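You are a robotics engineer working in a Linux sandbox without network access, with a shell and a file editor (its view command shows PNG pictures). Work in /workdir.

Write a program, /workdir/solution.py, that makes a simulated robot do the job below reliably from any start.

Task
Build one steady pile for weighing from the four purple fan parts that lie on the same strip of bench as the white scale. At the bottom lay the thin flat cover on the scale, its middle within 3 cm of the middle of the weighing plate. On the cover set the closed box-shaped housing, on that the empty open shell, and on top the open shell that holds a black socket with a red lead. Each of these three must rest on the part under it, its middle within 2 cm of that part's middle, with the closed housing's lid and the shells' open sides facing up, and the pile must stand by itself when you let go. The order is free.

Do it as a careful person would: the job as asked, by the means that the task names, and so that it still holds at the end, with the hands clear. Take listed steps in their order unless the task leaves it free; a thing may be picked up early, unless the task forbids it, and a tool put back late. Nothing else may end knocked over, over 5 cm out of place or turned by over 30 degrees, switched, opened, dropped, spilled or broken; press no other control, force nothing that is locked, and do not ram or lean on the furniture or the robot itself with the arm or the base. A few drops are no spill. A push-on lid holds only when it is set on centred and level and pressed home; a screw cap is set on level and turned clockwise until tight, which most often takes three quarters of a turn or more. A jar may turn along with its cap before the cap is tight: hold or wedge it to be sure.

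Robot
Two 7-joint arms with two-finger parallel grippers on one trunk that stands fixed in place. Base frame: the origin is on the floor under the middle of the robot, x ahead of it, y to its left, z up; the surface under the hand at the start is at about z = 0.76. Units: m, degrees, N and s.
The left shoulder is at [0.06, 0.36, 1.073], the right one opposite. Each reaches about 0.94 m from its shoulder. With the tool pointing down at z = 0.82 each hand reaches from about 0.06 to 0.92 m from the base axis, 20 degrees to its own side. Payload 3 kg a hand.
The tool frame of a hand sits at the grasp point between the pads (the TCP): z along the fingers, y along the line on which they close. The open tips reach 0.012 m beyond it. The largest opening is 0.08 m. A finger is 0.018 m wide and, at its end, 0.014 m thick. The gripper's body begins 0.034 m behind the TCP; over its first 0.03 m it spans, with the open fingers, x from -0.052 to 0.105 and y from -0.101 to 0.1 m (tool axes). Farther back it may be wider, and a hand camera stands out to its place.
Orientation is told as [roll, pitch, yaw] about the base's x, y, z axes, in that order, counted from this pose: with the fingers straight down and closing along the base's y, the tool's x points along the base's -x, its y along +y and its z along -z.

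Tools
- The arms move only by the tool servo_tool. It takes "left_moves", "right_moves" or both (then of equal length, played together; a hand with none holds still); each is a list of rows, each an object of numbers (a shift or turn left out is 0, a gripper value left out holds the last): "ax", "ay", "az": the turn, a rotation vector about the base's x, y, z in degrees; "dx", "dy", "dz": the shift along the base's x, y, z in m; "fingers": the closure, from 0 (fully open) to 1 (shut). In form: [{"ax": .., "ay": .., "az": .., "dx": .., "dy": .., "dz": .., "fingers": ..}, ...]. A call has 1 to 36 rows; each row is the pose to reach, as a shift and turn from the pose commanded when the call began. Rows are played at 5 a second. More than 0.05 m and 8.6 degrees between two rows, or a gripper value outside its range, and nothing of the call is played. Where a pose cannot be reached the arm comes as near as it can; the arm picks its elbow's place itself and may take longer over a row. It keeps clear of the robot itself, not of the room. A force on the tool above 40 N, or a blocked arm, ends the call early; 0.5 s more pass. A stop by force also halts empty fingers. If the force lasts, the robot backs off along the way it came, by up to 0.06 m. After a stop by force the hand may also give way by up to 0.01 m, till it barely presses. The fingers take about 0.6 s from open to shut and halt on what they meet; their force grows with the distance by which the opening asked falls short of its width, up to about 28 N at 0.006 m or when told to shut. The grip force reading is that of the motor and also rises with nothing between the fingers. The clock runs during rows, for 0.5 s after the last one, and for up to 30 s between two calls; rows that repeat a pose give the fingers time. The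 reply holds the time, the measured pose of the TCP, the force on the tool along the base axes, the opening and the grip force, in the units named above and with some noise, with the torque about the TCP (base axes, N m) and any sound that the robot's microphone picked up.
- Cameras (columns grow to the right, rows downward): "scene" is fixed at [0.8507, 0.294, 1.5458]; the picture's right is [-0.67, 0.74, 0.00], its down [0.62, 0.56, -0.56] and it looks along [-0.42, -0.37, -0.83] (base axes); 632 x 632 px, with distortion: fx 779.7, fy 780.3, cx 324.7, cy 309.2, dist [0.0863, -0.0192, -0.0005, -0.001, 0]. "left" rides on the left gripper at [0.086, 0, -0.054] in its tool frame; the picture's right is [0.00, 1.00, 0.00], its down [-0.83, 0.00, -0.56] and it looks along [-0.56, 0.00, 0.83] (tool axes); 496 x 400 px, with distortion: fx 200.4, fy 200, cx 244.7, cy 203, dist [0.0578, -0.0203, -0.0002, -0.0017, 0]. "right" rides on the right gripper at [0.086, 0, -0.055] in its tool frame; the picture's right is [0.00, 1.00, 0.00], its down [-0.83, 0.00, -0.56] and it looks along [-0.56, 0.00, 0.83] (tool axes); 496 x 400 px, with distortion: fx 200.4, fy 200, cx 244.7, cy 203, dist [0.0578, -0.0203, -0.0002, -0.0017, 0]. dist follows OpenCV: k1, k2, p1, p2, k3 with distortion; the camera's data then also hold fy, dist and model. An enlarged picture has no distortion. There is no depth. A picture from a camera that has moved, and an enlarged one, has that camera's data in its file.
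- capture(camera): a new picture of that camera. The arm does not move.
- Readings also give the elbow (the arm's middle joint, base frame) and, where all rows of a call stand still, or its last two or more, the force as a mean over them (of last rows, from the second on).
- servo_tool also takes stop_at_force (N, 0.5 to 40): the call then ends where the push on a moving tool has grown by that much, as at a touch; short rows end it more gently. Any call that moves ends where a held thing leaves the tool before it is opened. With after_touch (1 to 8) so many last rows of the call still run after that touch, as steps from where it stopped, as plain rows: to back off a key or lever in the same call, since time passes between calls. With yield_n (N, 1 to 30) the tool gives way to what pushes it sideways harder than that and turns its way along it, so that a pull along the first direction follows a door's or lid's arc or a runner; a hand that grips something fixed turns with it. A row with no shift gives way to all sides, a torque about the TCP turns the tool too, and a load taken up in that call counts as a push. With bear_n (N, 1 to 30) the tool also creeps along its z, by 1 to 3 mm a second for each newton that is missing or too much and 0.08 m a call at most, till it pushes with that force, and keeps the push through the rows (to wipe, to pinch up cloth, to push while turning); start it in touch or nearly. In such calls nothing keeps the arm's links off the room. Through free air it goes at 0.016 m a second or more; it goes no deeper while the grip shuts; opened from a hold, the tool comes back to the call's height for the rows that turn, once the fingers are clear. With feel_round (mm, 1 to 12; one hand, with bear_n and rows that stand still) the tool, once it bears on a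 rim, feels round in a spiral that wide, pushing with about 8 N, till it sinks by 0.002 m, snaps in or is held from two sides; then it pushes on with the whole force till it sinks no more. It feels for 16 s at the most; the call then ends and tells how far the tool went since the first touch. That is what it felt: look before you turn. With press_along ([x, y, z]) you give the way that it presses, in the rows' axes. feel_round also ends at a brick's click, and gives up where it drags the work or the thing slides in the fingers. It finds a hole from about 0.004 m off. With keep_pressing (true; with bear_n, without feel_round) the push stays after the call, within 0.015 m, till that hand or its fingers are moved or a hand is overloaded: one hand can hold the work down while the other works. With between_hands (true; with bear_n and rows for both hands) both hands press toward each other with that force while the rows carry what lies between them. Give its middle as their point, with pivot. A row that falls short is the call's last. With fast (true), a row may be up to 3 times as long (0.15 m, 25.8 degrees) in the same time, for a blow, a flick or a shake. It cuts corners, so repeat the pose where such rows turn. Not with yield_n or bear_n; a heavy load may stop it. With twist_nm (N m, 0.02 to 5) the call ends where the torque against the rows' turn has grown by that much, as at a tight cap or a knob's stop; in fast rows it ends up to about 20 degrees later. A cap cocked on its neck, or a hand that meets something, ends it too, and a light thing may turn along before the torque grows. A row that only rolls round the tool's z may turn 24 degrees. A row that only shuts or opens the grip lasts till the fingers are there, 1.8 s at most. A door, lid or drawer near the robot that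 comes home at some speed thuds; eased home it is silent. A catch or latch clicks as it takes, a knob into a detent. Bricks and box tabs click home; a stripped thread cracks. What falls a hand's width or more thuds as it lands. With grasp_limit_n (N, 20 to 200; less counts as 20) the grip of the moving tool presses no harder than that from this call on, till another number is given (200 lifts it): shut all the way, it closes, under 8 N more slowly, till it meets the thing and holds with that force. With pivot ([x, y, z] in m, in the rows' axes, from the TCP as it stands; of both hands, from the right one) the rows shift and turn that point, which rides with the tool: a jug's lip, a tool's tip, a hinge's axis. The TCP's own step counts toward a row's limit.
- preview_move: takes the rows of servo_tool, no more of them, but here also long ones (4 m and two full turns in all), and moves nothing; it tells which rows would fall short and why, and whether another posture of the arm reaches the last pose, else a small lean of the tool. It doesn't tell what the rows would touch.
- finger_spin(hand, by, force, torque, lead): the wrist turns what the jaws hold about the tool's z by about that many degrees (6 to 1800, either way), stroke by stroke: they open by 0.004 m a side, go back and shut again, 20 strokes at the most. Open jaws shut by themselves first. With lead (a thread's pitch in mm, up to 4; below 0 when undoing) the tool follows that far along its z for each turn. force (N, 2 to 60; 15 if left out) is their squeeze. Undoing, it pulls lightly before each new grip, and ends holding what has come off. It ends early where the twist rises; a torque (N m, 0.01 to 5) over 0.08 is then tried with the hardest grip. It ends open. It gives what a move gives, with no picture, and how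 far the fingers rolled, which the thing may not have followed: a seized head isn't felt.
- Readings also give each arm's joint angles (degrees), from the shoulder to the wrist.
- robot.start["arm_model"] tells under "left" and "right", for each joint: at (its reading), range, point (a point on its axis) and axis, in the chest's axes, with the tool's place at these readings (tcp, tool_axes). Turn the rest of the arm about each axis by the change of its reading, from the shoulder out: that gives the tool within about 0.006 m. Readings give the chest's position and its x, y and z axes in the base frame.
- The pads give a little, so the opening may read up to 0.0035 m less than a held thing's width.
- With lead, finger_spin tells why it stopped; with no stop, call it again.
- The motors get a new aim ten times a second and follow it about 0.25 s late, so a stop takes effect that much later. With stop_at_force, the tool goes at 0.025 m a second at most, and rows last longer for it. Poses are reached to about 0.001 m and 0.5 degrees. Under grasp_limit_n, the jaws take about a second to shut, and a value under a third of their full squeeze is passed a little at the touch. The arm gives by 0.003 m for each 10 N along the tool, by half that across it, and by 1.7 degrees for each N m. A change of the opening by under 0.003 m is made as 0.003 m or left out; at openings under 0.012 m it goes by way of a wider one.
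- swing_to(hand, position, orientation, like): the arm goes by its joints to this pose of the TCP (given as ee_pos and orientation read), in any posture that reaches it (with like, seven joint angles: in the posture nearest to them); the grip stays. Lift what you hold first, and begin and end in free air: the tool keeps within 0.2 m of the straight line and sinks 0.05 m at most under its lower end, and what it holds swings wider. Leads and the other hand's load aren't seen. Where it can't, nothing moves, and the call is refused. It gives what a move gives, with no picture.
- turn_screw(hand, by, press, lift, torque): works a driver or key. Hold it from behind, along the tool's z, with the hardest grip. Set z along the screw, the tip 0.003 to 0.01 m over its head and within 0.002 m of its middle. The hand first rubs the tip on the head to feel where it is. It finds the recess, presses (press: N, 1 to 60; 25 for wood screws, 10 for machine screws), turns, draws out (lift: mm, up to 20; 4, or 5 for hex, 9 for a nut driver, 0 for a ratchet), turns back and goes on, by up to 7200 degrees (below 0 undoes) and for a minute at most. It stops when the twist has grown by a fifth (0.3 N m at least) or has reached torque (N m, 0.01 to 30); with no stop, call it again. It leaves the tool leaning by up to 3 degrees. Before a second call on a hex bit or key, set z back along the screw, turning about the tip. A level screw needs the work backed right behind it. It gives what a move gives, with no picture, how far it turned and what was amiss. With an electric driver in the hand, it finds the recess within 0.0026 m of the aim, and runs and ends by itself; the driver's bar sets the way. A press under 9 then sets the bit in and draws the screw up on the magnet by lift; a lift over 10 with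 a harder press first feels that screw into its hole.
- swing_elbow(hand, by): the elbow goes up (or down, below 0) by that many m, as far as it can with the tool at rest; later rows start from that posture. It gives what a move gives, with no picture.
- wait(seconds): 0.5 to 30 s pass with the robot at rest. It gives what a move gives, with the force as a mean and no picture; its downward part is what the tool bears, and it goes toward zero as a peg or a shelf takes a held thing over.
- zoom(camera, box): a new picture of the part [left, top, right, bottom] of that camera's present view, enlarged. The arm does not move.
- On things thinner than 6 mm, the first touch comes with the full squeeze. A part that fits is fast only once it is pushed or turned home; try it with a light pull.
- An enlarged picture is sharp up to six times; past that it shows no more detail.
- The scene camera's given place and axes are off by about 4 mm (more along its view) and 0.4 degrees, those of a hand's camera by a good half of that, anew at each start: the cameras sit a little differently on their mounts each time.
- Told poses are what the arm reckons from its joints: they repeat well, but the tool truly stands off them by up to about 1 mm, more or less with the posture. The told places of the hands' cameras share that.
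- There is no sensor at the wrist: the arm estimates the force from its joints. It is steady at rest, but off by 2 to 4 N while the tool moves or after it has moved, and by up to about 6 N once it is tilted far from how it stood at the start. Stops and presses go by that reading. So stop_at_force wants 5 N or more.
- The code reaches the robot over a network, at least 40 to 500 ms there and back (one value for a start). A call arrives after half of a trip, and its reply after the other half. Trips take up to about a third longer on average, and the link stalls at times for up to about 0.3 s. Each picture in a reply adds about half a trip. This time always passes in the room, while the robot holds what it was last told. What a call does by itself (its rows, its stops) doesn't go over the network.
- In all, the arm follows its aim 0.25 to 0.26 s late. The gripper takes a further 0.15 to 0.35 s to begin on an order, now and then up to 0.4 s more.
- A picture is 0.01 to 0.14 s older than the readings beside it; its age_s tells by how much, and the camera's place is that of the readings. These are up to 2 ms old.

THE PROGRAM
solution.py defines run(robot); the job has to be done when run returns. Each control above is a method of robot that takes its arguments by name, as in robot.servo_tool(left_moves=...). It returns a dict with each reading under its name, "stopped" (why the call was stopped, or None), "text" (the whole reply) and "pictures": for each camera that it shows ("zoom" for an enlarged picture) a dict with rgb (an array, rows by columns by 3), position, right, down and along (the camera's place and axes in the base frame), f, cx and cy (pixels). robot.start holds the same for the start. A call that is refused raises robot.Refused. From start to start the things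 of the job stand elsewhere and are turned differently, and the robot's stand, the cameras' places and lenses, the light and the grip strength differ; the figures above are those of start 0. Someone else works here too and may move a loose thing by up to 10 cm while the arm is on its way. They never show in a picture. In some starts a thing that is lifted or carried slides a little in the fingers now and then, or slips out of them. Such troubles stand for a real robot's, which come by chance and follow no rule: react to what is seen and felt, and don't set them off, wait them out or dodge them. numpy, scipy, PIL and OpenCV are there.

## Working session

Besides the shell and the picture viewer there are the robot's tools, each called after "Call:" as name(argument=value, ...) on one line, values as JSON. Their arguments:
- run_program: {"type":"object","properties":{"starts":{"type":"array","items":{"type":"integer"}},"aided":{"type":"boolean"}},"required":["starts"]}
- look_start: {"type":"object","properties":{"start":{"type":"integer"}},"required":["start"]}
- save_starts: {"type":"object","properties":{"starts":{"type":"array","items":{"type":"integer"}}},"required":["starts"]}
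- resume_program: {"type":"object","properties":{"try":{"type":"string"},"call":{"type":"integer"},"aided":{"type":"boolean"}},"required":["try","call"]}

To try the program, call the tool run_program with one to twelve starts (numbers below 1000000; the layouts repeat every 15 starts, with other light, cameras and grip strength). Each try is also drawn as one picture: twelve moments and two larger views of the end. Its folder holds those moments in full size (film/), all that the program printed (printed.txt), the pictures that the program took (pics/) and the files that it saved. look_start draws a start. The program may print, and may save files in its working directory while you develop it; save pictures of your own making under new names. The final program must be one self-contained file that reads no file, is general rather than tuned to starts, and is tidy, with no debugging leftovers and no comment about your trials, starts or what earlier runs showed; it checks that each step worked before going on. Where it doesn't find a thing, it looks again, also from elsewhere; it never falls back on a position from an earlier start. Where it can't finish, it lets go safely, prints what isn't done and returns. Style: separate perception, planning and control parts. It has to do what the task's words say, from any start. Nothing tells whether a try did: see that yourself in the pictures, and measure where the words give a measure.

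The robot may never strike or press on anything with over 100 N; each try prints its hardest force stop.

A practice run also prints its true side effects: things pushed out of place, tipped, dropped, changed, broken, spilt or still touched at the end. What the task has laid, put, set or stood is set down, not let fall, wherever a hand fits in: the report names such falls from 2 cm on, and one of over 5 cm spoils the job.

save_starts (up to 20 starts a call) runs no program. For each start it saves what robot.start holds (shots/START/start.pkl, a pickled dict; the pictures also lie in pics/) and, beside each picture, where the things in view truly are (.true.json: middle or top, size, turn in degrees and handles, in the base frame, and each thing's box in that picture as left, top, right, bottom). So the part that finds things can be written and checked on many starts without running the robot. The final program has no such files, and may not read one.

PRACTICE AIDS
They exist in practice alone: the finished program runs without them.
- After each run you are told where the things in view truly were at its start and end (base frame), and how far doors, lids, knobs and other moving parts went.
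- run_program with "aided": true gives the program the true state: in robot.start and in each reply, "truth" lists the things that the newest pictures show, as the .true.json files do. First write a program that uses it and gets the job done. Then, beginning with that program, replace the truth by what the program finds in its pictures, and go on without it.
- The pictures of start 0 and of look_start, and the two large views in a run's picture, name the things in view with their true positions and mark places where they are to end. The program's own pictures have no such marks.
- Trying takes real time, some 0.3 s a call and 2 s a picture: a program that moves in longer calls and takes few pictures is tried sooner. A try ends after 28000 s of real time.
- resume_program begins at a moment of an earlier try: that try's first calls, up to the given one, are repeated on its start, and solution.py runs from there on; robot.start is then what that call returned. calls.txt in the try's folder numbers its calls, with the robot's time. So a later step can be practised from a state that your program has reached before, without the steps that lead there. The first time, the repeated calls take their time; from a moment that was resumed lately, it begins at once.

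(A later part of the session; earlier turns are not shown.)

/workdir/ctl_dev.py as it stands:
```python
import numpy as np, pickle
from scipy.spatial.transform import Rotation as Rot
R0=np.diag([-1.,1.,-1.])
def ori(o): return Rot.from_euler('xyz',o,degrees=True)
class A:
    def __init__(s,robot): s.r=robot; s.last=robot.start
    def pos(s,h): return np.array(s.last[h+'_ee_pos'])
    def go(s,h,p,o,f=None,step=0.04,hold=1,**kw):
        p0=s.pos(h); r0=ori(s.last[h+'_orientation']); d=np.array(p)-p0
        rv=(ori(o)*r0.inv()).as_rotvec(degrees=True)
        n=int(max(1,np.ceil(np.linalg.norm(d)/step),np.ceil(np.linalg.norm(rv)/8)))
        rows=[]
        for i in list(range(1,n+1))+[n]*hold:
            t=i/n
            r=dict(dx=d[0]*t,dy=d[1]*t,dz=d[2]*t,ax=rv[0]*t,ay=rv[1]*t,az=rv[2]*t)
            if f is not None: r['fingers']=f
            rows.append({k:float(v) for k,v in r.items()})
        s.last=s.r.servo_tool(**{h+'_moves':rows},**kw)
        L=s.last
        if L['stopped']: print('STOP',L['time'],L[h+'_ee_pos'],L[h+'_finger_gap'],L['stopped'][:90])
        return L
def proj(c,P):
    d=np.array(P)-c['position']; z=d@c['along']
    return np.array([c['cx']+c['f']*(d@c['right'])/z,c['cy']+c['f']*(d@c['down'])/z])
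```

Call:
run_program(starts=[8,1,2,3], aided=true)

```text
start 8: the program ran to its end; ended at 109 s after 76 calls; force stops 0; side effects: none; picture: runs/004_start8/film.png
truly, at the start (base frame, m): fan cover middle [0.605, 0.18, 0.763], turned 90.0 degrees; kitchen scale pan top [0.612, -0.05, 0.778], turned 90.0 degrees; closed fan shell middle [0.685, -0.22, 0.774], turned 90.0 degrees; fan shell middle [0.685, 0.12, 0.774], turned 90.0 degrees; fan cover middle [0.685, -0.221, 0.79], turned 90.0 degrees; wired fan shell middle [0.585, -0.31, 0.774], turned 90.0 degrees; socket lead middle [0.586, -0.312, 0.779], turned to -80.0 degrees (shut 0.0, open 105.0); charging socket middle [0.585, -0.286, 0.766], turned 90.0 degrees; small button middle [0.599, -0.29, 0.764], turned 90.0 degrees; belt speed dial middle [0.614, 0.415, 0.827], turned to 0.0 degrees (shut -60.0, open 60.0); belt direction switch middle [0.684, 0.412, 0.827], turned to 0.0 degrees (shut 0.0, open 60.0); kitchen scale middle [0.63, -0.05, 0.769], turned 90.0 degrees; belt mains switch middle [0.684, 0.478, 0.827], turned to 60.0 degrees (shut 0.0, open 60.0); marker pen middle [0.665, -0.47, 0.769], turned 90.0 degrees; belt stop button middle [0.618, 0.525, 0.825], slid to -0.0 (shut 0.0, open 0.004); kitchen scale tare button middle [0.716, 0.005, 0.779], slid to -0.0 (shut 0.0, open 0.002)
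truly, at the end (base frame, m): fan cover middle [0.613, -0.05, 0.781], turned 90.0 degrees; kitchen scale pan top [0.612, -0.05, 0.778], turned 90.0 degrees; closed fan shell middle [0.613, -0.05, 0.798], turned 90.0 degrees; fan shell middle [0.613, -0.051, 0.831], turned 90.0 degrees; fan cover middle [0.613, -0.051, 0.814], turned 90.0 degrees; wired fan shell middle [0.613, -0.051, 0.858], turned 90.0 degrees; marker pen middle [0.665, -0.47, 0.769], turned 90.0 degrees; socket lead middle [0.613, -0.054, 0.861], turned to -84.0 degrees (shut 0.0, open 105.0); charging socket middle [0.613, -0.027, 0.85], turned 90.0 degrees; kitchen scale middle [0.63, -0.05, 0.769], turned 90.0 degrees; kitchen scale tare button middle [0.716, 0.005, 0.779], slid to -0.0 (shut 0.0, open 0.002)
truly, parts that move: socket lead turns from 0 (shut) to 105 (open) degrees: -80 at the start, -84 to -80 on the way, -84 at the end; belt speed dial turns from -60 (shut) to 60 (open) degrees: 0 at the start, 0 to 0 on the way, 0 at the end; belt direction switch turns from 0 (shut) to 60 (open) degrees: 0 at the start, 0 to 0 on the way, 0 at the end; belt mains switch turns from 0 (shut) to 60 (open) degrees: 60 at the start, 60 to 60 on the way, 60 at the end; belt stop button slides from 0 (shut) to 4 (open) mm: -0 at the start, -0 to -0 on the way, -0 at the end; kitchen scale tare button slides from 0 (shut) to 2 (open) mm: -0 at the start, -0 to -0 on the way, -0 at the end
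 0.0433 34.3
STOP 43.3 [0.6127, -0.0547, 0.7992] 0.0433 stopped in row 9 (right hand): the force on the tool changed by as much as was asked; the 
    touch 43.3 [ 0.613 -0.055  0.799] rel [ 0.  5. -1.] 90.0 0 0.0433 34.0
fan shell 0 [0.685, 0.12, 0.774] 90.0 0
    grip 55.6 [0.684 0.116 0.775] rel [ 1.  4. -1.] 90.0 0 0.0429 33.6
    carry 56.9 [0.685 0.115 0.795] rel [ 1.  4. -2.] 90.0 0 0.0429 33.6
    carry 58.4 [0.685 0.114 0.867] rel [ -0.   4. -10.] 90.0 0 0.0429 32.5
    carry 60.0 [0.661 0.059 0.866] rel [  0.   4. -11.] 90.0 0 0.0429 33.3
    carry 61.6 [0.636 0.001 0.867] rel [ -0.   5. -10.] 90.0 0 0.0429 33.5
    carry 63.2 [ 0.612 -0.054  0.867] rel [  0.   4. -10.] 90.0 0 0.0429 33.3
    carry 64.3 [ 0.612 -0.055  0.842] rel [ -0.   4. -11.] 90.0 1 0.0429 33.0
STOP 65.6 [0.6125, -0.0556, 0.8412] 0.0429 stopped in row 3 (left hand): the force on the tool changed by as much as was asked; the c
    touch 65.6 [ 0.612 -0.056  0.841] rel [ -1.   5. -10.] 90.0 1 0.0429 32.8
wired fan shell 0 [0.585, -0.31, 0.774] 90.0 0
    grip 78.0 [ 0.585 -0.315  0.775] rel [-0.  5. -1.] 90.0 1 0.0429 34.5
    carry 79.2 [ 0.585 -0.315  0.794] rel [ 0.  5. -1.] 90.0 1 0.0429 33.9
STOP 80.9 [0.5849, -0.3142, 0.8941] 0.0183 stopped in row 6 (right hand): the held thing left the tool; the commanded pose is now the
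    carry 80.9 [ 0.585 -0.314  0.894] rel [   6.   -4. -120.] 109.0 0 0.0183 0.1
wired fan shell 1 [0.591, -0.318, 0.774] 109.0 0
    grip 91.9 [ 0.591 -0.323  0.776] rel [-2.  4. -2.] 109.0 0 0.0433 33.5
    carry 93.3 [ 0.591 -0.323  0.796] rel [ 0.  3. -2.] 90.0 1 0.0433 34.2
    carry 95.1 [ 0.591 -0.323  0.894] rel [ 0.  4. -2.] 90.0 0 0.0433 34.0
    carry 96.8 [ 0.598 -0.234  0.894] rel [ 0.  4. -2.] 90.0 0 0.0433 34.1
    carry 98.6 [ 0.605 -0.144  0.894] rel [-0.  4. -2.] 90.0 0 0.0433 34.1
    carry 100.4 [ 0.612 -0.055  0.895] rel [ 0.  4. -2.] 90.0 0 0.0433 33.5
    carry 101.6 [ 0.612 -0.055  0.869] rel [ 0.  4. -2.] 90.0 0 0.0433 33.6
STOP 103.7 [0.6131, -0.0546, 0.86] 0.0433 stopped in row 8 (right hand): the force on the tool changed by as much as was asked; the 
    touch 103.7 [ 0.613 -0.055  0.86 ] rel [-0.  4. -2.] 90.0 0 0.0433 33.6
END fan cover [0.613, -0.05, 0.781] 90.0 0 [0.778, 0.784]
END closed fan shell [0.613, -0.05, 0.798] 90.0 0 [0.784, 0.811]
END fan shell [0.613, -0.051, 0.831] 90.0 0 [0.817, 0.844]
END fan cover [0.613, -0.051, 0.814] 90.0 0 [0.811, 0.817]
END wired fan shell [0.613, -0.051, 0.858] 90.0 0 [0.844, 0.871]

start 1: the program ran to its end; ended at 101 s after 65 calls; force stops 0; side effects: none; picture: runs/004_start1/film.png
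truly, at the start (base frame, m): fan cover middle [0.513, 0.144, 0.763], turned 90.0 degrees; kitchen scale pan top [0.612, -0.05, 0.778], turned 90.0 degrees; closed fan shell middle [0.685, -0.22, 0.774], turned 90.0 degrees; fan shell middle [0.685, 0.12, 0.774], turned 90.0 degrees; fan cover middle [0.685, -0.222, 0.79], turned 90.0 degrees; wired fan shell middle [0.585, -0.31, 0.774], turned 90.0 degrees; socket lead middle [0.586, -0.312, 0.779], turned to -80.0 degrees (shut 0.0, open 105.0); charging socket middle [0.585, -0.287, 0.766], turned 90.0 degrees; small button middle [0.599, -0.291, 0.764], turned 90.0 degrees; belt speed dial middle [0.614, 0.415, 0.827], turned to 0.0 degrees (shut -60.0, open 60.0); belt direction switch middle [0.684, 0.412, 0.827], turned to 0.0 degrees (shut 0.0, open 60.0); marker pen middle [0.665, -0.47, 0.769], turned 90.0 degrees; belt mains switch middle [0.684, 0.478, 0.827], turned to 60.0 degrees (shut 0.0, open 60.0); belt stop button middle [0.618, 0.525, 0.825], slid to -0.0 (shut 0.0, open 0.004); kitchen scale middle [0.63, -0.05, 0.769], turned 90.0 degrees; belt start button middle [0.618, 0.575, 0.825], slid to -0.0 (shut 0.0, open 0.004)
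truly, at the end (base frame, m): fan cover middle [0.614, -0.049, 0.781], turned 90.0 degrees; kitchen scale pan top [0.612, -0.05, 0.778], turned 90.0 degrees; closed fan shell middle [0.613, -0.051, 0.798], turned 90.0 degrees; fan shell middle [0.613, -0.05, 0.831], turned 90.0 degrees; fan cover middle [0.613, -0.052, 0.814], turned 90.0 degrees; wired fan shell middle [0.613, -0.051, 0.858], turned 90.0 degrees; belt speed dial middle [0.614, 0.415, 0.827], turned to 0.0 degrees (shut -60.0, open 60.0); belt direction switch middle [0.684, 0.412, 0.827], turned to 0.0 degrees (shut 0.0, open 60.0); marker pen middle [0.665, -0.47, 0.769], turned 90.0 degrees; socket lead middle [0.614, -0.054, 0.863], turned to -80.1 degrees (shut 0.0, open 105.0); charging socket middle [0.613, -0.028, 0.85], turned 90.0 degrees; kitchen scale middle [0.63, -0.05, 0.769], turned 90.0 degrees; kitchen scale tare button middle [0.716, 0.005, 0.779], slid to -0.0 (shut 0.0, open 0.002)
truly, parts that move: socket lead turns from 0 (shut) to 105 (open) degrees: -80 at the start, -80.1 to -80 on the way, -80.1 at the end; belt speed dial turns from -60 (shut) to 60 (open) degrees: 0 at the start, 0 to 0 on the way, 0 at the end; belt direction switch turns from 0 (shut) to 60 (open) degrees: 0 at the start, 0 to 0 on the way, 0 at the end; belt mains switch turns from 0 (shut) to 60 (open) degrees: 60 at the start, 60 to 60 on the way, 60 at the end; belt stop button slides from 0 (shut) to 4 (open) mm: -0 at the start, -0 to -0 on the way, -0 at the end; belt start button slides from 0 (shut) to 4 (open) mm: -0 at the start, -0 to -0 on the way, -0 at the end; kitchen scale tare button slides from 0 (shut) to 2 (open) mm: -0 at the start, -0 to -0 on the way, -0 at the end
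4 -0.226  0.796] rel [-0.  5. -2.] 90.0 0 0.0429 37.7
    carry 37.4 [ 0.686 -0.225  0.834] rel [-1.  5. -2.] 91.0 0 0.0429 38.3
    carry 39.1 [ 0.66  -0.168  0.834] rel [-0.  5. -2.] 90.0 0 0.0429 37.6
    carry 40.7 [ 0.636 -0.111  0.834] rel [-0.  5. -1.] 90.0 0 0.0429 37.9
    carry 42.4 [ 0.612 -0.055  0.834] rel [-1.  5. -2.] 90.0 0 0.0429 37.8
    carry 43.7 [ 0.612 -0.055  0.809] rel [-0.  4. -2.] 90.0 0 0.0429 37.9
STOP 45.9 [0.6124, -0.0548, 0.7992] 0.0429 stopped in row 8 (right hand): the force on the tool changed by as much as was asked; the 
    touch 45.9 [ 0.612 -0.055  0.799] rel [-0.  5. -1.] 90.0 0 0.0429 38.3
fan shell 0 [0.685, 0.12, 0.774] 90.0 0
    grip 59.5 [0.685 0.114 0.774] rel [-0.  5. -0.] 90.0 0 0.0429 38.1
    carry 60.8 [0.685 0.115 0.795] rel [ 0.  6. -1.] 90.0 0 0.0429 37.9
    carry 62.5 [0.685 0.116 0.866] rel [ 0.  5. -1.] 90.0 0 0.0429 37.8
    carry 64.1 [0.661 0.059 0.866] rel [ 0.  5. -1.] 90.0 0 0.0429 37.6
    carry 65.8 [0.636 0.001 0.866] rel [-0.  5. -1.] 90.0 0 0.0429 38.2
    carry 67.5 [ 0.611 -0.055  0.866] rel [-0.  6. -1.] 90.0 0 0.0429 37.6
    carry 68.7 [ 0.612 -0.055  0.841] rel [-1.  5. -1.] 90.0 0 0.0429 38.2
STOP 70.9 [0.6127, -0.0555, 0.832] 0.0429 stopped in row 8 (left hand): the force on the tool changed by as much as was asked; the c
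    touch 70.9 [ 0.613 -0.056  0.832] rel [ 0.  5. -1.] 90.0 0 0.0429 37.9
wired fan shell 0 [0.585, -0.31, 0.774] 90.0 0
    grip 83.7 [ 0.585 -0.315  0.775] rel [-0.  5. -1.] 90.0 0 0.0429 38.1
    carry 84.9 [ 0.585 -0.316  0.795] rel [ 0.  5. -1.] 89.0 0 0.0429 37.9
    carry 86.8 [ 0.585 -0.314  0.893] rel [ -1.   4. -16.] 90.0 2 0.0426 36.2
    carry 88.7 [ 0.594 -0.229  0.894] rel [ -0.   4. -16.] 90.0 2 0.0426 36.3
    carry 90.7 [ 0.603 -0.141  0.893] rel [ -1.   4. -16.] 90.0 2 0.0426 36.0
    carry 92.6 [ 0.612 -0.055  0.894] rel [ -1.   4. -16.] 90.0 2 0.0426 36.5
    carry 93.9 [ 0.613 -0.054  0.873] rel [  0.   4. -16.] 90.0 1 0.0426 36.3
STOP 95.1 [0.6139, -0.0538, 0.8741] 0.0426 stopped in row 3 (right hand): the force on the tool changed by as much as was asked; the 
    touch 95.1 [ 0.614 -0.054  0.874] rel [  0.   5. -16.] 90.0 1 0.0426 35.7
END fan cover [0.614, -0.049, 0.781] 90.0 0 [0.778, 0.784]
END closed fan shell [0.613, -0.051, 0.798] 90.0 0 [0.784, 0.811]
END fan shell [0.613, -0.05, 0.831] 90.0 0 [0.817, 0.844]
END fan cover [0.613, -0.052, 0.814] 90.0 0 [0.811, 0.817]
END wired fan shell [0.613, -0.051, 0.858] 90.0 0 [0.844, 0.871]

start 2: the program ran to its end; ended at 120 s after 65 calls; force stops 0; side effects: none; picture: runs/004_start2/film.png
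truly, at the start (base frame, m): fan cover middle [0.562, 0.142, 0.763], turned 90.0 degrees; kitchen scale pan top [0.662, -0.05, 0.778], turned 90.0 degrees; closed fan shell middle [0.735, -0.22, 0.774], turned 90.0 degrees; fan shell middle [0.735, 0.12, 0.774], turned 90.0 degrees; fan cover middle [0.735, -0.222, 0.79], turned 90.0 degrees; wired fan shell middle [0.635, -0.31, 0.774], turned 90.0 degrees; belt speed dial middle [0.664, 0.415, 0.827], turned to 0.0 degrees (shut -60.0, open 60.0); belt direction switch middle [0.734, 0.412, 0.827], turned to 0.0 degrees (shut 0.0, open 60.0); socket lead middle [0.636, -0.312, 0.779], turned to -80.0 degrees (shut 0.0, open 105.0); charging socket middle [0.635, -0.287, 0.766], turned 90.0 degrees; small button middle [0.649, -0.291, 0.764], turned 90.0 degrees; kitchen scale tare button middle [0.766, 0.005, 0.779], slid to -0.0 (shut 0.0, open 0.002); belt mains switch middle [0.734, 0.478, 0.827], turned to 60.0 degrees (shut 0.0, open 60.0); kitchen scale middle [0.68, -0.05, 0.769], turned 90.0 degrees; belt stop button middle [0.668, 0.525, 0.825], slid to -0.0 (shut 0.0, open 0.004); marker pen middle [0.715, -0.47, 0.769], turned 90.0 degrees
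truly, at the end (base frame, m): fan cover middle [0.663, -0.049, 0.781], turned 90.0 degrees; kitchen scale pan top [0.662, -0.05, 0.778], turned 90.0 degrees; closed fan shell middle [0.663, -0.05, 0.798], turned 89.0 degrees; fan shell middle [0.663, -0.049, 0.831], turned 90.0 degrees; fan cover middle [0.663, -0.051, 0.814], turned 89.0 degrees; wired fan shell middle [0.662, -0.05, 0.858], turned 90.0 degrees; marker pen middle [0.715, -0.47, 0.769], turned 90.0 degrees; socket lead middle [0.663, -0.052, 0.863], turned to -80.1 degrees (shut 0.0, open 105.0); charging socket middle [0.662, -0.026, 0.85], turned 90.0 degrees; kitchen scale middle [0.68, -0.05, 0.769], turned 90.0 degrees; kitchen scale tare button middle [0.766, 0.005, 0.779], slid to -0.0 (shut 0.0, open 0.002)
truly, parts that move: belt speed dial turns from -60 (shut) to 60 (open) degrees: 0 at the start, 0 to 0 on the way, 0 at the end; belt direction switch turns from 0 (shut) to 60 (open) degrees: 0 at the start, 0 to 0 on the way, 0 at the end; socket lead turns from 0 (shut) to 105 (open) degrees: -80 at the start, -80.1 to -80 on the way, -80.1 at the end; kitchen scale tare button slides from 0 (shut) to 2 (open) mm: -0 at the start, -0 to -0 on the way, -0 at the end; belt mains switch turns from 0 (shut) to 60 (open) degrees: 60 at the start, 60 to 60 on the way, 60 at the end; belt stop button slides from 0 (shut) to 4 (open) mm: -0 at the start, -0 to -0 on the way, -0 at the end
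0.0 0 0.043 35.6
    carry 42.2 [ 0.736 -0.224  0.794] rel [-1.  5. -1.] 90.0 0 0.043 36.6
    carry 43.7 [ 0.735 -0.225  0.834] rel [ 0.  5. -1.] 90.0 0 0.043 35.9
    carry 45.6 [ 0.711 -0.168  0.834] rel [-1.  6. -2.] 90.0 0 0.043 35.8
    carry 47.5 [ 0.686 -0.112  0.833] rel [-0.  6. -1.] 90.0 0 0.043 35.7
    carry 49.4 [ 0.662 -0.055  0.834] rel [ 0.  5. -1.] 90.0 0 0.043 36.4
    carry 50.9 [ 0.662 -0.055  0.809] rel [-1.  5. -1.] 90.0 0 0.043 36.3
STOP 53.5 [0.6625, -0.0553, 0.799] 0.043 stopped in row 8 (right hand): the force on the tool changed by as much as was asked; the 
    touch 53.5 [ 0.662 -0.055  0.799] rel [-0.  5. -1.] 90.0 0 0.043 35.7
fan shell 0 [0.735, 0.12, 0.774] 90.0 0
    grip 69.5 [0.735 0.114 0.775] rel [ 0.  7. -1.] 90.0 0 0.043 36.5
    carry 71.0 [0.734 0.114 0.795] rel [ 0.  6. -1.] 90.0 0 0.043 36.1
    carry 73.0 [0.735 0.115 0.867] rel [-0.  6. -2.] 90.0 0 0.043 35.9
    carry 74.9 [0.711 0.06  0.867] rel [-0.  6. -2.] 90.0 0 0.043 35.8
    carry 76.8 [0.686 0.001 0.867] rel [-0.  6. -1.] 90.0 1 0.043 36.1
    carry 78.7 [ 0.662 -0.056  0.867] rel [ 0.  6. -2.] 90.0 0 0.043 35.7
    carry 80.2 [ 0.662 -0.054  0.842] rel [-0.  6. -1.] 90.0 0 0.043 35.6
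STOP 82.8 [0.6623, -0.0554, 0.8325] 0.043 stopped in row 8 (left hand): the force on the tool changed by as much as was asked; the c
    touch 82.8 [ 0.662 -0.055  0.832] rel [ 1.  6. -2.] 90.0 0 0.043 35.3
wired fan shell 0 [0.635, -0.31, 0.774] 90.0 0
    grip 99.0 [ 0.635 -0.316  0.776] rel [ 0.  6. -2.] 90.0 0 0.043 35.6
    carry 100.5 [ 0.635 -0.315  0.795] rel [ 0.  5. -2.] 90.0 1 0.043 35.9
    carry 102.6 [ 0.635 -0.315  0.895] rel [ 0.  5. -2.] 90.0 1 0.043 35.7
    carry 104.7 [ 0.644 -0.229  0.894] rel [ 0.  5. -2.] 90.0 0 0.043 36.2
    carry 106.8 [ 0.653 -0.141  0.895] rel [ 0.  6. -2.] 90.0 1 0.043 35.8
    carry 109.0 [ 0.662 -0.055  0.894] rel [ 0.  5. -2.] 90.0 1 0.043 36.0
    carry 110.5 [ 0.663 -0.055  0.87 ] rel [-1.  5. -2.] 90.0 1 0.043 36.3
STOP 113.0 [0.662, -0.0548, 0.8599] 0.043 stopped in row 8 (right hand): the force on the tool changed by as much as was asked; the 
    touch 113.0 [ 0.662 -0.055  0.86 ] rel [ 0.  5. -2.] 90.0 0 0.043 36.0
END fan cover [0.663, -0.049, 0.781] 90.0 0 [0.778, 0.784]
END closed fan shell [0.663, -0.05, 0.798] 89.0 0 [0.784, 0.811]
END fan shell [0.663, -0.049, 0.831] 90.0 0 [0.817, 0.844]
END fan cover [0.663, -0.051, 0.814] 89.0 0 [0.811, 0.817]
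END wired fan shell [0.662, -0.05, 0.858] 90.0 0 [0.844, 0.871]

start 3: the program ran to its end; ended at 119 s after 79 calls; force stops 2, the hardest at 55 N; side effects: none; picture: runs/004_start3/film.png
truly, at the start (base frame, m): fan cover middle [0.663, 0.136, 0.763], turned 90.0 degrees; kitchen scale pan top [0.662, -0.1, 0.778], turned 90.0 degrees; closed fan shell middle [0.735, -0.27, 0.774], turned 90.0 degrees; fan shell middle [0.735, 0.07, 0.774], turned 90.0 degrees; fan cover middle [0.735, -0.272, 0.79], turned 90.0 degrees; wired fan shell middle [0.635, -0.36, 0.774], turned 90.0 degrees; socket lead middle [0.636, -0.362, 0.779], turned to -80.0 degrees (shut 0.0, open 105.0); charging socket middle [0.635, -0.337, 0.766], turned 90.0 degrees; small button middle [0.649, -0.341, 0.764], turned 90.0 degrees; belt speed dial middle [0.664, 0.365, 0.827], turned to 0.0 degrees (shut -60.0, open 60.0); kitchen scale middle [0.68, -0.1, 0.769], turned 90.0 degrees; belt direction switch middle [0.734, 0.362, 0.827], turned to 0.0 degrees (shut 0.0, open 60.0); belt stop button middle [0.668, 0.475, 0.825], slid to -0.0 (shut 0.0, open 0.004); marker pen middle [0.715, -0.52, 0.769], turned 90.0 degrees; belt mains switch middle [0.734, 0.428, 0.827], turned to 60.0 degrees (shut 0.0, open 60.0); kitchen scale tare button middle [0.766, -0.045, 0.779], slid to -0.0 (shut 0.0, open 0.002)
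truly, at the end (base frame, m): fan cover middle [0.662, -0.1, 0.781], turned 91.0 degrees; kitchen scale pan top [0.662, -0.1, 0.778], turned 90.0 degrees; closed fan shell middle [0.662, -0.102, 0.798], turned 90.0 degrees; fan shell middle [0.799, 0.082, 0.774], turned 89.0 degrees; fan cover middle [0.662, -0.103, 0.814], turned 90.0 degrees; wired fan shell middle [0.662, -0.1, 0.831], turned 90.0 degrees; belt speed dial middle [0.664, 0.365, 0.827], turned to 0.0 degrees (shut -60.0, open 60.0); belt direction switch middle [0.734, 0.362, 0.827], turned to 0.0 degrees (shut 0.0, open 60.0); socket lead middle [0.663, -0.102, 0.836], turned to -80.9 degrees (shut 0.0, open 105.0); marker pen middle [0.715, -0.52, 0.769], turned 90.0 degrees; charging socket middle [0.663, -0.076, 0.824], turned 90.0 degrees; kitchen scale middle [0.68, -0.1, 0.769], turned 90.0 degrees
truly, parts that move: socket lead turns from 0 (shut) to 105 (open) degrees: -80 at the start, -80.9 to -80 on the way, -80.9 at the end; belt speed dial turns from -60 (shut) to 60 (open) degrees: 0 at the start, 0 to 0 on the way, 0 at the end; belt direction switch turns from 0 (shut) to 60 (open) degrees: 0 at the start, 0 to 0 on the way, 0 at the end; belt stop button slides from 0 (shut) to 4 (open) mm: -0 at the start, -0 to -0 on the way, -0 at the end; belt mains switch turns from 0 (shut) to 60 (open) degrees: 60 at the start, 60 to 60 on the way, 60 at the end; kitchen scale tare button slides from 0 (shut) to 2 (open) mm: -0 at the start, -0 to -0 on the way, -0 at the end; belt start button slides from 0 (shut) to 4 (open) mm: -0 at the start, -0 to -0 on the way, -0 at the end; pliers handle turns from 0 (shut) to 30 (open) degrees: 30 at the start, 30 to 30 on the way, 30 at the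 end
 0.734 -0.274  0.775] rel [ 1.  4. -1.] 90.0 0 0.0432 29.7
    carry 35.1 [ 0.736 -0.275  0.795] rel [ 0.  4. -1.] 90.0 0 0.0432 30.0
    carry 36.3 [ 0.735 -0.275  0.834] rel [ 0.  3. -1.] 90.0 0 0.0432 29.9
    carry 37.9 [ 0.711 -0.219  0.834] rel [ 0.  4. -2.] 90.0 1 0.0432 30.2
    carry 39.6 [ 0.686 -0.161  0.833] rel [-0.  4. -1.] 90.0 0 0.0432 30.2
    carry 41.2 [ 0.662 -0.105  0.834] rel [-0.  3. -2.] 90.0 0 0.0432 29.9
    carry 42.4 [ 0.662 -0.105  0.809] rel [-0.  4. -2.] 89.0 1 0.0432 30.0
STOP 44.6 [0.6621, -0.1053, 0.7992] 0.0432 stopped in row 8 (right hand): the force on the tool changed by as much as was asked; the 
    touch 44.6 [ 0.662 -0.105  0.799] rel [-0.  3. -1.] 89.0 0 0.0432 30.2
fan shell 0 [0.735, 0.07, 0.774] 90.0 0
STOP 57.2 [0.7346, 0.0642, 0.7757] 0.0 stopped in row 3 (left hand): the force on the tool passed its limit at 40 N (the readings
    grip 57.2 [0.735 0.064 0.776] rel [45. 19.  8.] 100.0 78 0.0 18.4
    carry 58.4 [0.735 0.064 0.796] rel [ 49.  20. -13.] 91.0 90 0.0231 0.0
fan shell 1 [0.799, 0.085, 0.782] 96.0 90
STOP 70.7 [0.8033, 0.0799, 0.8002] 0.064 stopped in row 6 (left hand): the force on the tool passed its limit at 55 N (the readings
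    grip 72.3 [0.803 0.08  0.798] rel [ -1.   6. -15.] 96.0 88 0.0261 30.2
    carry 73.5 [0.799 0.081 0.819] rel [ -1.   5. -16.] 90.0 89 0.0261 30.3
fan shell 2 [0.786, 0.08, 0.782] 93.0 90
    grip 87.2 [0.786 0.075 0.776] rel [-6.  5.  7.] 93.0 87 0.0132 30.4
    carry 88.4 [0.786 0.075 0.795] rel [-7.  4.  7.] 90.0 86 0.0132 30.2
wired fan shell 0 [0.635, -0.36, 0.774] 90.0 0
    grip 101.2 [ 0.635 -0.365  0.775] rel [-0.  5. -1.] 90.0 0 0.0432 30.2
    carry 102.4 [ 0.635 -0.365  0.795] rel [ 0.  5. -1.] 90.0 1 0.0432 29.7
    carry 104.2 [ 0.634 -0.365  0.893] rel [ 1.  6. -1.] 90.0 1 0.0432 30.2
    carry 106.1 [ 0.644 -0.279  0.893] rel [-0.  5. -1.] 90.0 0 0.0432 29.4
    carry 107.9 [ 0.653 -0.191  0.894] rel [-0.  5. -2.] 90.0 1 0.0432 29.7
    carry 109.7 [ 0.662 -0.105  0.893] rel [ 0.  6. -1.] 90.0 0 0.0432 29.6
    carry 110.9 [ 0.661 -0.105  0.869] rel [ 1.  5. -1.] 90.0 0 0.0432 30.2
    touch 113.4 [ 0.662 -0.105  0.854] rel [-0.  6. -1.] 90.0 0 0.0432 30.1
END fan cover [0.662, -0.1, 0.781] 91.0 0 [0.778, 0.784]
END closed fan shell [0.662, -0.102, 0.798] 90.0 0 [0.784, 0.811]
END fan shell [0.799, 0.082, 0.774] 89.0 0 [0.76, 0.787]
END fan cover [0.662, -0.103, 0.814] 90.0 0 [0.811, 0.817]
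END wired fan shell [0.662, -0.1, 0.831] 90.0 0 [0.817, 0.844]
```

```bash
cd /workdir; for s in 8 1 2 3; do echo == $s; head -14 runs/004_start$s/printed.txt | cut -c1-130; done; grep -n -B1 -A1 "MOVED" runs/004*/printed.txt; grep -n "" runs/004_start3/calls.txt | sed -n 30,42p; grep -A2 "^fan shell 0" runs/004_start3/printed.txt
```

```text
== 8
fan cover 0 [0.605, 0.18, 0.763] 90.0 0
    grip 8.3 [0.605 0.175 0.773] rel [  0.   5. -10.] 90.0 0 0.0421 33.8
    carry 9.5 [0.605 0.175 0.793] rel [-0.  5. -9.] 90.0 1 0.0421 34.0
    carry 10.7 [0.604 0.175 0.825] rel [ -0.   4. -10.] 90.0 0 0.0421 33.9
    carry 12.3 [0.607 0.099 0.826] rel [ 0.  4. -9.] 90.0 0 0.0421 34.5
    carry 13.8 [0.611 0.021 0.826] rel [  0.   5. -10.] 90.0 1 0.0421 33.7
    carry 15.4 [ 0.612 -0.056  0.826] rel [ -1.   5. -10.] 90.0 1 0.0421 33.9
    carry 16.6 [ 0.612 -0.055  0.801] rel [-0.  5. -9.] 90.0 1 0.0421 34.4
STOP 18.9 [0.6128, -0.0545, 0.7908] 0.0421 stopped in row 8 (left hand): the force on the tool changed by as much as was asked; th
    touch 18.9 [ 0.613 -0.054  0.791] rel [  0.   4. -10.] 90.0 1 0.0421 34.5
closed fan shell 0 [0.685, -0.22, 0.774] 90.0 0
    grip 32.8 [ 0.685 -0.225  0.775] rel [ 0.  5. -1.] 90.0 0 0.0433 33.8
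    carry 34.0 [ 0.685 -0.225  0.795] rel [-0.  5. -1.] 90.0 0 0.0433 34.1
    carry 35.1 [ 0.684 -0.225  0.834] rel [ 0.  5. -1.] 90.0 1 0.0433 34.1
== 1
fan cover 0 [0.513, 0.144, 0.763] 90.0 0
    grip 8.9 [0.513 0.138 0.773] rel [  0.   6. -10.] 90.0 0 0.0422 37.6
    carry 10.2 [0.513 0.139 0.794] rel [ -0.   6. -11.] 90.0 1 0.0422 38.3
    carry 11.4 [0.513 0.139 0.826] rel [  0.   6. -10.] 90.0 1 0.0422 38.1
    carry 13.1 [0.546 0.075 0.826] rel [  0.   6. -10.] 89.0 1 0.0422 37.9
    carry 14.7 [0.579 0.009 0.827] rel [  0.   6. -10.] 90.0 0 0.0422 37.9
    carry 16.4 [ 0.612 -0.055  0.826] rel [  0.   6. -10.] 90.0 1 0.0422 37.8
    carry 17.7 [ 0.612 -0.055  0.802] rel [  0.   6. -10.] 90.0 1 0.0422 37.8
STOP 19.9 [0.6131, -0.0557, 0.7913] 0.0422 stopped in row 8 (left hand): the force on the tool changed by as much as was asked; th
    touch 19.9 [ 0.613 -0.056  0.791] rel [ -0.   6. -10.] 90.0 0 0.0422 37.8
closed fan shell 0 [0.685, -0.22, 0.774] 90.0 0
    grip 34.9 [ 0.686 -0.225  0.775] rel [-0.  5. -1.] 90.0 0 0.0429 37.6
    carry 36.1 [ 0.684 -0.226  0.796] rel [-0.  5. -2.] 90.0 0 0.0429 37.7
    carry 37.4 [ 0.686 -0.225  0.834] rel [-1.  5. -2.] 91.0 0 0.0429 38.3
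== 2
fan cover 0 [0.562, 0.142, 0.763] 90.0 0
    grip 10.5 [0.562 0.137 0.773] rel [-0.  6. -9.] 90.0 0 0.0422 36.3
    carry 12.0 [0.562 0.137 0.794] rel [ 1.  6. -9.] 90.0 0 0.0422 35.4
    carry 13.6 [0.562 0.137 0.826] rel [ 1.  6. -9.] 90.0 0 0.0422 36.1
    carry 15.5 [0.595 0.074 0.826] rel [  0.   6. -10.] 90.0 0 0.0422 35.9
    carry 17.4 [0.629 0.008 0.826] rel [ 1.  6. -9.] 90.0 0 0.0422 35.9
    carry 19.3 [ 0.662 -0.055  0.826] rel [ -0.   6. -10.] 90.0 0 0.0422 36.0
    carry 20.8 [ 0.662 -0.055  0.801] rel [  0.   6. -10.] 90.0 0 0.0422 35.6
STOP 23.4 [0.6621, -0.0554, 0.7908] 0.0422 stopped in row 8 (left hand): the force on the tool changed by as much as was asked; th
    touch 23.4 [ 0.662 -0.055  0.791] rel [ -0.   6. -10.] 90.0 0 0.0422 35.9
closed fan shell 0 [0.735, -0.22, 0.774] 90.0 0
    grip 40.7 [ 0.735 -0.225  0.775] rel [ 0.  5. -1.] 90.0 0 0.043 35.6
    carry 42.2 [ 0.736 -0.224  0.794] rel [-1.  5. -1.] 90.0 0 0.043 36.6
    carry 43.7 [ 0.735 -0.225  0.834] rel [ 0.  5. -1.] 90.0 0 0.043 35.9
== 3
fan cover 0 [0.663, 0.136, 0.763] 90.0 0
    grip 8.2 [0.663 0.131 0.773] rel [ -0.   5. -10.] 90.0 0 0.0426 29.5
    carry 9.4 [0.663 0.131 0.792] rel [ -0.   5. -10.] 90.0 0 0.0426 30.6
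    carry 10.6 [0.663 0.131 0.826] rel [-0.  6. -9.] 90.0 0 0.0426 29.7
    carry 12.3 [0.662 0.052 0.827] rel [ -0.   6. -10.] 90.0 0 0.0426 29.6
    carry 13.9 [ 0.663 -0.026  0.826] rel [  0.   5. -10.] 91.0 0 0.0426 29.8
    carry 15.5 [ 0.662 -0.105  0.826] rel [  1.   6. -10.] 91.0 0 0.0426 29.7
    carry 16.8 [ 0.662 -0.105  0.802] rel [  0.   5. -10.] 90.0 0 0.0426 29.9
STOP 19.0 [0.662, -0.1054, 0.7907] 0.0426 stopped in row 8 (left hand): the force on the tool changed by as much as was asked; the
    touch 19.0 [ 0.662 -0.105  0.791] rel [  0.   5. -10.] 91.0 0 0.0426 29.2
closed fan shell 0 [0.735, -0.27, 0.774] 90.0 0
    grip 33.8 [ 0.734 -0.274  0.775] rel [ 1.  4. -1.] 90.0 0 0.0432 29.7
    carry 35.1 [ 0.736 -0.275  0.795] rel [ 0.  4. -1.] 90.0 0 0.0432 30.0
    carry 36.3 [ 0.735 -0.275  0.834] rel [ 0.  3. -1.] 90.0 0 0.0432 29.9
30:30 46.0 s servo_tool
31:31 47.6 s servo_tool
32:32 50.1 s servo_tool
33:33 50.2 s capture
34:34 53.0 s servo_tool
35:35 53.1 s capture
36:36 54.2 s servo_tool
37:37 56.0 s servo_tool
38:38 57.2 s servo_tool
39:39 58.4 s servo_tool
40:40 60.4 s servo_tool
41:41 62.0 s servo_tool
42:42 64.6 s servo_tool
fan shell 0 [0.735, 0.07, 0.774] 90.0 0
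STOP 57.2 [0.7346, 0.0642, 0.7757] 0.0 stopped in row 3 (left hand): the force on the tool passed its limit at 40 N (the readings
    grip 57.2 [0.735 0.064 0.776] rel [45. 19.  8.] 100.0 78 0.0 18.4
```

View /workdir/runs/004_start3/film.png

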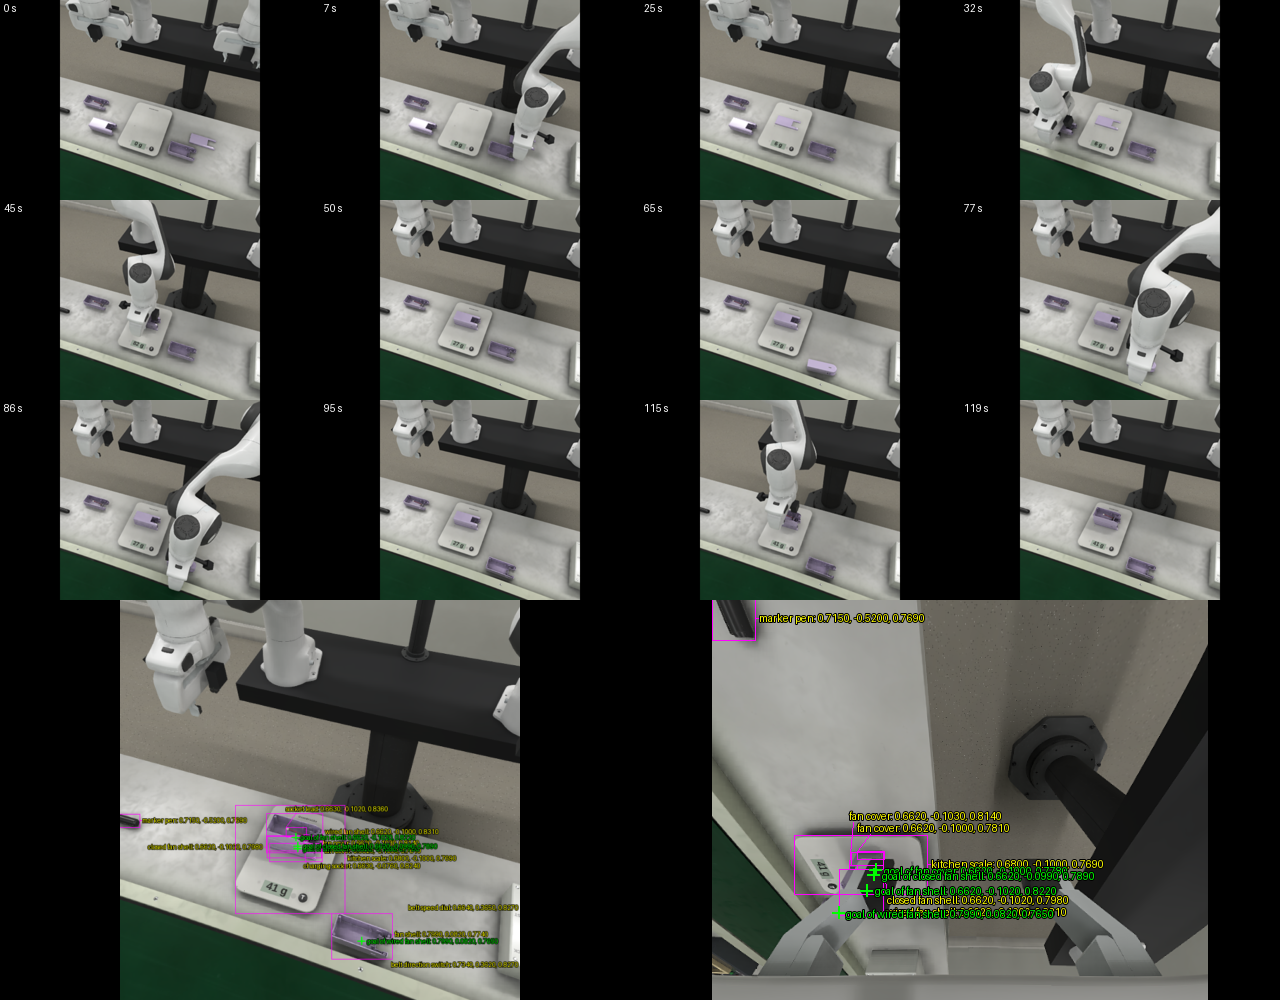

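```bash
cd /workdir; cp solution.py aided1.py; cat ctl_dev.py > solution.py; cat >> solution.py <<'EOF'
def run(robot):
    a=A(robot); h='left'; o=[0,0,-90]
    def rel():
        for u in a.last['truth']:
            if u['name']=='fan shell': print(a.last['time'],a.pos(h),a.last[h+'_force'],a.last[h+'_finger_gap'],u['centre'],u['yaw'],u['tilt'])
    rel()
    a.go(h,[0.735,0.065,0.86],o); rel()
    a.go(h,[0.735,0.065,0.775],o,step=0.02); rel()
    robot.capture(camera=h)
    a.go(h,a.pos(h),o,f=1,hold=4); rel()
EOF
```

```text
(no output)
```

Call:
resume_program(try="004_start3", call=35, aided=true)

```text
start 3: the program ran to its end; ended at 58 s after 4 calls; force stops 1, the hardest at 40 N; side effects: spare shell tipped; spare shell is still touched; picture: runs/005_start3/film.png
truly, at the start (base frame, m): fan cover middle [0.663, 0.136, 0.763], turned 90.0 degrees; kitchen scale pan top [0.662, -0.1, 0.778], turned 90.0 degrees; closed fan shell middle [0.735, -0.27, 0.774], turned 90.0 degrees; fan shell middle [0.735, 0.07, 0.774], turned 90.0 degrees; fan cover middle [0.735, -0.272, 0.79], turned 90.0 degrees; wired fan shell middle [0.635, -0.36, 0.774], turned 90.0 degrees; socket lead middle [0.636, -0.362, 0.779], turned to -80.0 degrees (shut 0.0, open 105.0); charging socket middle [0.635, -0.337, 0.766], turned 90.0 degrees; small button middle [0.649, -0.341, 0.764], turned 90.0 degrees; belt speed dial middle [0.664, 0.365, 0.827], turned to 0.0 degrees (shut -60.0, open 60.0); kitchen scale middle [0.68, -0.1, 0.769], turned 90.0 degrees; belt direction switch middle [0.734, 0.362, 0.827], turned to 0.0 degrees (shut 0.0, open 60.0); belt stop button middle [0.668, 0.475, 0.825], slid to -0.0 (shut 0.0, open 0.004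); marker pen middle [0.715, -0.52, 0.769], turned 90.0 degrees; belt mains switch middle [0.734, 0.428, 0.827], turned to 60.0 degrees (shut 0.0, open 60.0); kitchen scale tare button middle [0.766, -0.045, 0.779], slid to -0.0 (shut 0.0, open 0.002)
truly, at the end (base frame, m): fan cover middle [0.662, -0.1, 0.781], turned 91.0 degrees; kitchen scale pan top [0.662, -0.1, 0.778], turned 90.0 degrees; closed fan shell middle [0.662, -0.102, 0.798], turned 90.0 degrees; fan shell middle [0.78, 0.083, 0.782], turned 100.0 degrees; fan cover middle [0.662, -0.103, 0.814], turned 90.0 degrees; wired fan shell middle [0.635, -0.36, 0.774], turned 90.0 degrees; kitchen scale tare button middle [0.766, -0.045, 0.779], slid to -0.0 (shut 0.0, open 0.002); kitchen scale middle [0.68, -0.1, 0.769], turned 90.0 degrees; socket lead middle [0.636, -0.362, 0.779], turned to -80.0 degrees (shut 0.0, open 105.0); charging socket middle [0.635, -0.337, 0.766], turned 90.0 degrees; small button middle [0.649, -0.341, 0.764], turned 90.0 degrees; belt direction switch middle [0.734, 0.362, 0.827], turned to 0.0 degrees (shut 0.0, open 60.0); belt speed dial middle [0.664, 0.365, 0.827], turned to 0.0 degrees (shut -60.0, open 60.0); marker pen middle [0.715, -0.52, 0.769], turned 90.0 degrees
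truly, parts that move: socket lead turns from 0 (shut) to 105 (open) degrees: -80 at the start, -80 to -80 on the way, -80 at the end; belt speed dial turns from -60 (shut) to 60 (open) degrees: 0 at the start, 0 to 0 on the way, 0 at the end; belt direction switch turns from 0 (shut) to 60 (open) degrees: 0 at the start, 0 to 0 on the way, 0 at the end; belt stop button slides from 0 (shut) to 4 (open) mm: -0 at the start, -0 to -0 on the way, -0 at the end; belt mains switch turns from 0 (shut) to 60 (open) degrees: 60 at the start, 60 to 60 on the way, 60 at the end; kitchen scale tare button slides from 0 (shut) to 2 (open) mm: -0 at the start, -0 to -0 on the way, -0 at the end; belt start button slides from 0 (shut) to 4 (open) mm: -0 at the start, -0 to -0 on the way, -0 at the end
53.1 [0.735  0.0705 0.8802] [-0.8, 0.7, -0.9] 0.0644 [0.735, 0.07, 0.774] 90.0 0
54.4 [0.735  0.0648 0.8597] [-1.3, 0.2, -2.0] 0.0644 [0.735, 0.07, 0.774] 90.0 0
56.2 [0.7392 0.0624 0.7952] [-7.6, 3.8, 31.1] 0.0634 [0.797, 0.086, 0.773] 99.0 0
STOP 57.5 [0.7341, 0.0651, 0.7733] 0.0 stopped in row 3 (left hand): the force on the tool passed its limit at 40 N (the readings
57.5 [0.7341 0.0651 0.7733] [-0.1, 0.1, -1.1] 0.0 [0.78, 0.083, 0.782] 100.0 90
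```

```bash
cd /workdir; cat > meas.py <<'EOF'
import json,numpy as np,cv2
def load(f):
    c=json.load(open(f+'.json')); c={k:(np.array(v) if isinstance(v,list) else v) for k,v in c.items()}
    c['rgb']=cv2.imread(f+'.png')[...,::-1].copy(); return c
def rect(c,O,u,v,ur,vr,s=8):
    U,V=np.meshgrid(np.arange(ur[0]*s,ur[1]*s)/s,np.arange(vr[1]*s,vr[0]*s,-1)/s)
    P=np.array(O)+U[...,None]*np.array(u)/1000+V[...,None]*np.array(v)/1000-c['position']
    z=P@c['along']; mx=c['cx']+c['f']*(P@c['right'])/z; my=c['cy']+c['f']*(P@c['down'])/z
    im=cv2.remap(c['rgb'],mx.astype('f4'),my.astype('f4'),cv2.INTER_LINEAR)
    im=np.clip(im*1.5,0,255).astype('u1')
    for a in range(ur[0],ur[1],10):
        x=(a-ur[0])*s; im[::4,x]=(255,255,0); cv2.putText(im,str(a),(x+2,12),0,0.4,(255,255,0))
    for b in range(vr[0]+10,vr[1],10):
        y=(vr[1]-b)*s; im[y,::4]=(255,255,0); cv2.putText(im,str(b),(2,y-2),0,0.4,(255,255,0))
    return im
if __name__=='__main__':
    d='runs/002_start8/pics/'
    ims=[rect(load(d+'007_zoom'),[0.605,0.18,0.766],[0,1,0],[-1,0,0],(-60,60),(-30,30),7),
    rect(load(d+'011_zoom'),[0.685,0.12,0.787],[0,1,0],[-1,0,0],(-60,60),(-30,30),7),
    rect(load(d+'016_zoom'),[0.685,-0.22,0.793],[0,1,0],[-1,0,0],(-60,60),(-30,30),7),
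    rect(load(d+'019_zoom'),[0.585,-0.31,0.779],[0,1,0],[-1,0,0],(-60,60),(-30,30),7),
    rect(load(d+'002_zoom'),[0.707,-0.22,0.76],[0,1,0],[0,0,1],(-60,60),(-10,50),7),
    rect(load(d+'003_zoom'),[0.707,0.12,0.76],[0,1,0],[0,0,1],(-60,60),(-10,50),7)]
    cv2.imwrite('v/a.png',np.vstack([np.hstack(ims[i:i+2]) for i in (0,2,4)])[...,::-1])
EOF
python3 meas.py
```

```text
(no output)
```

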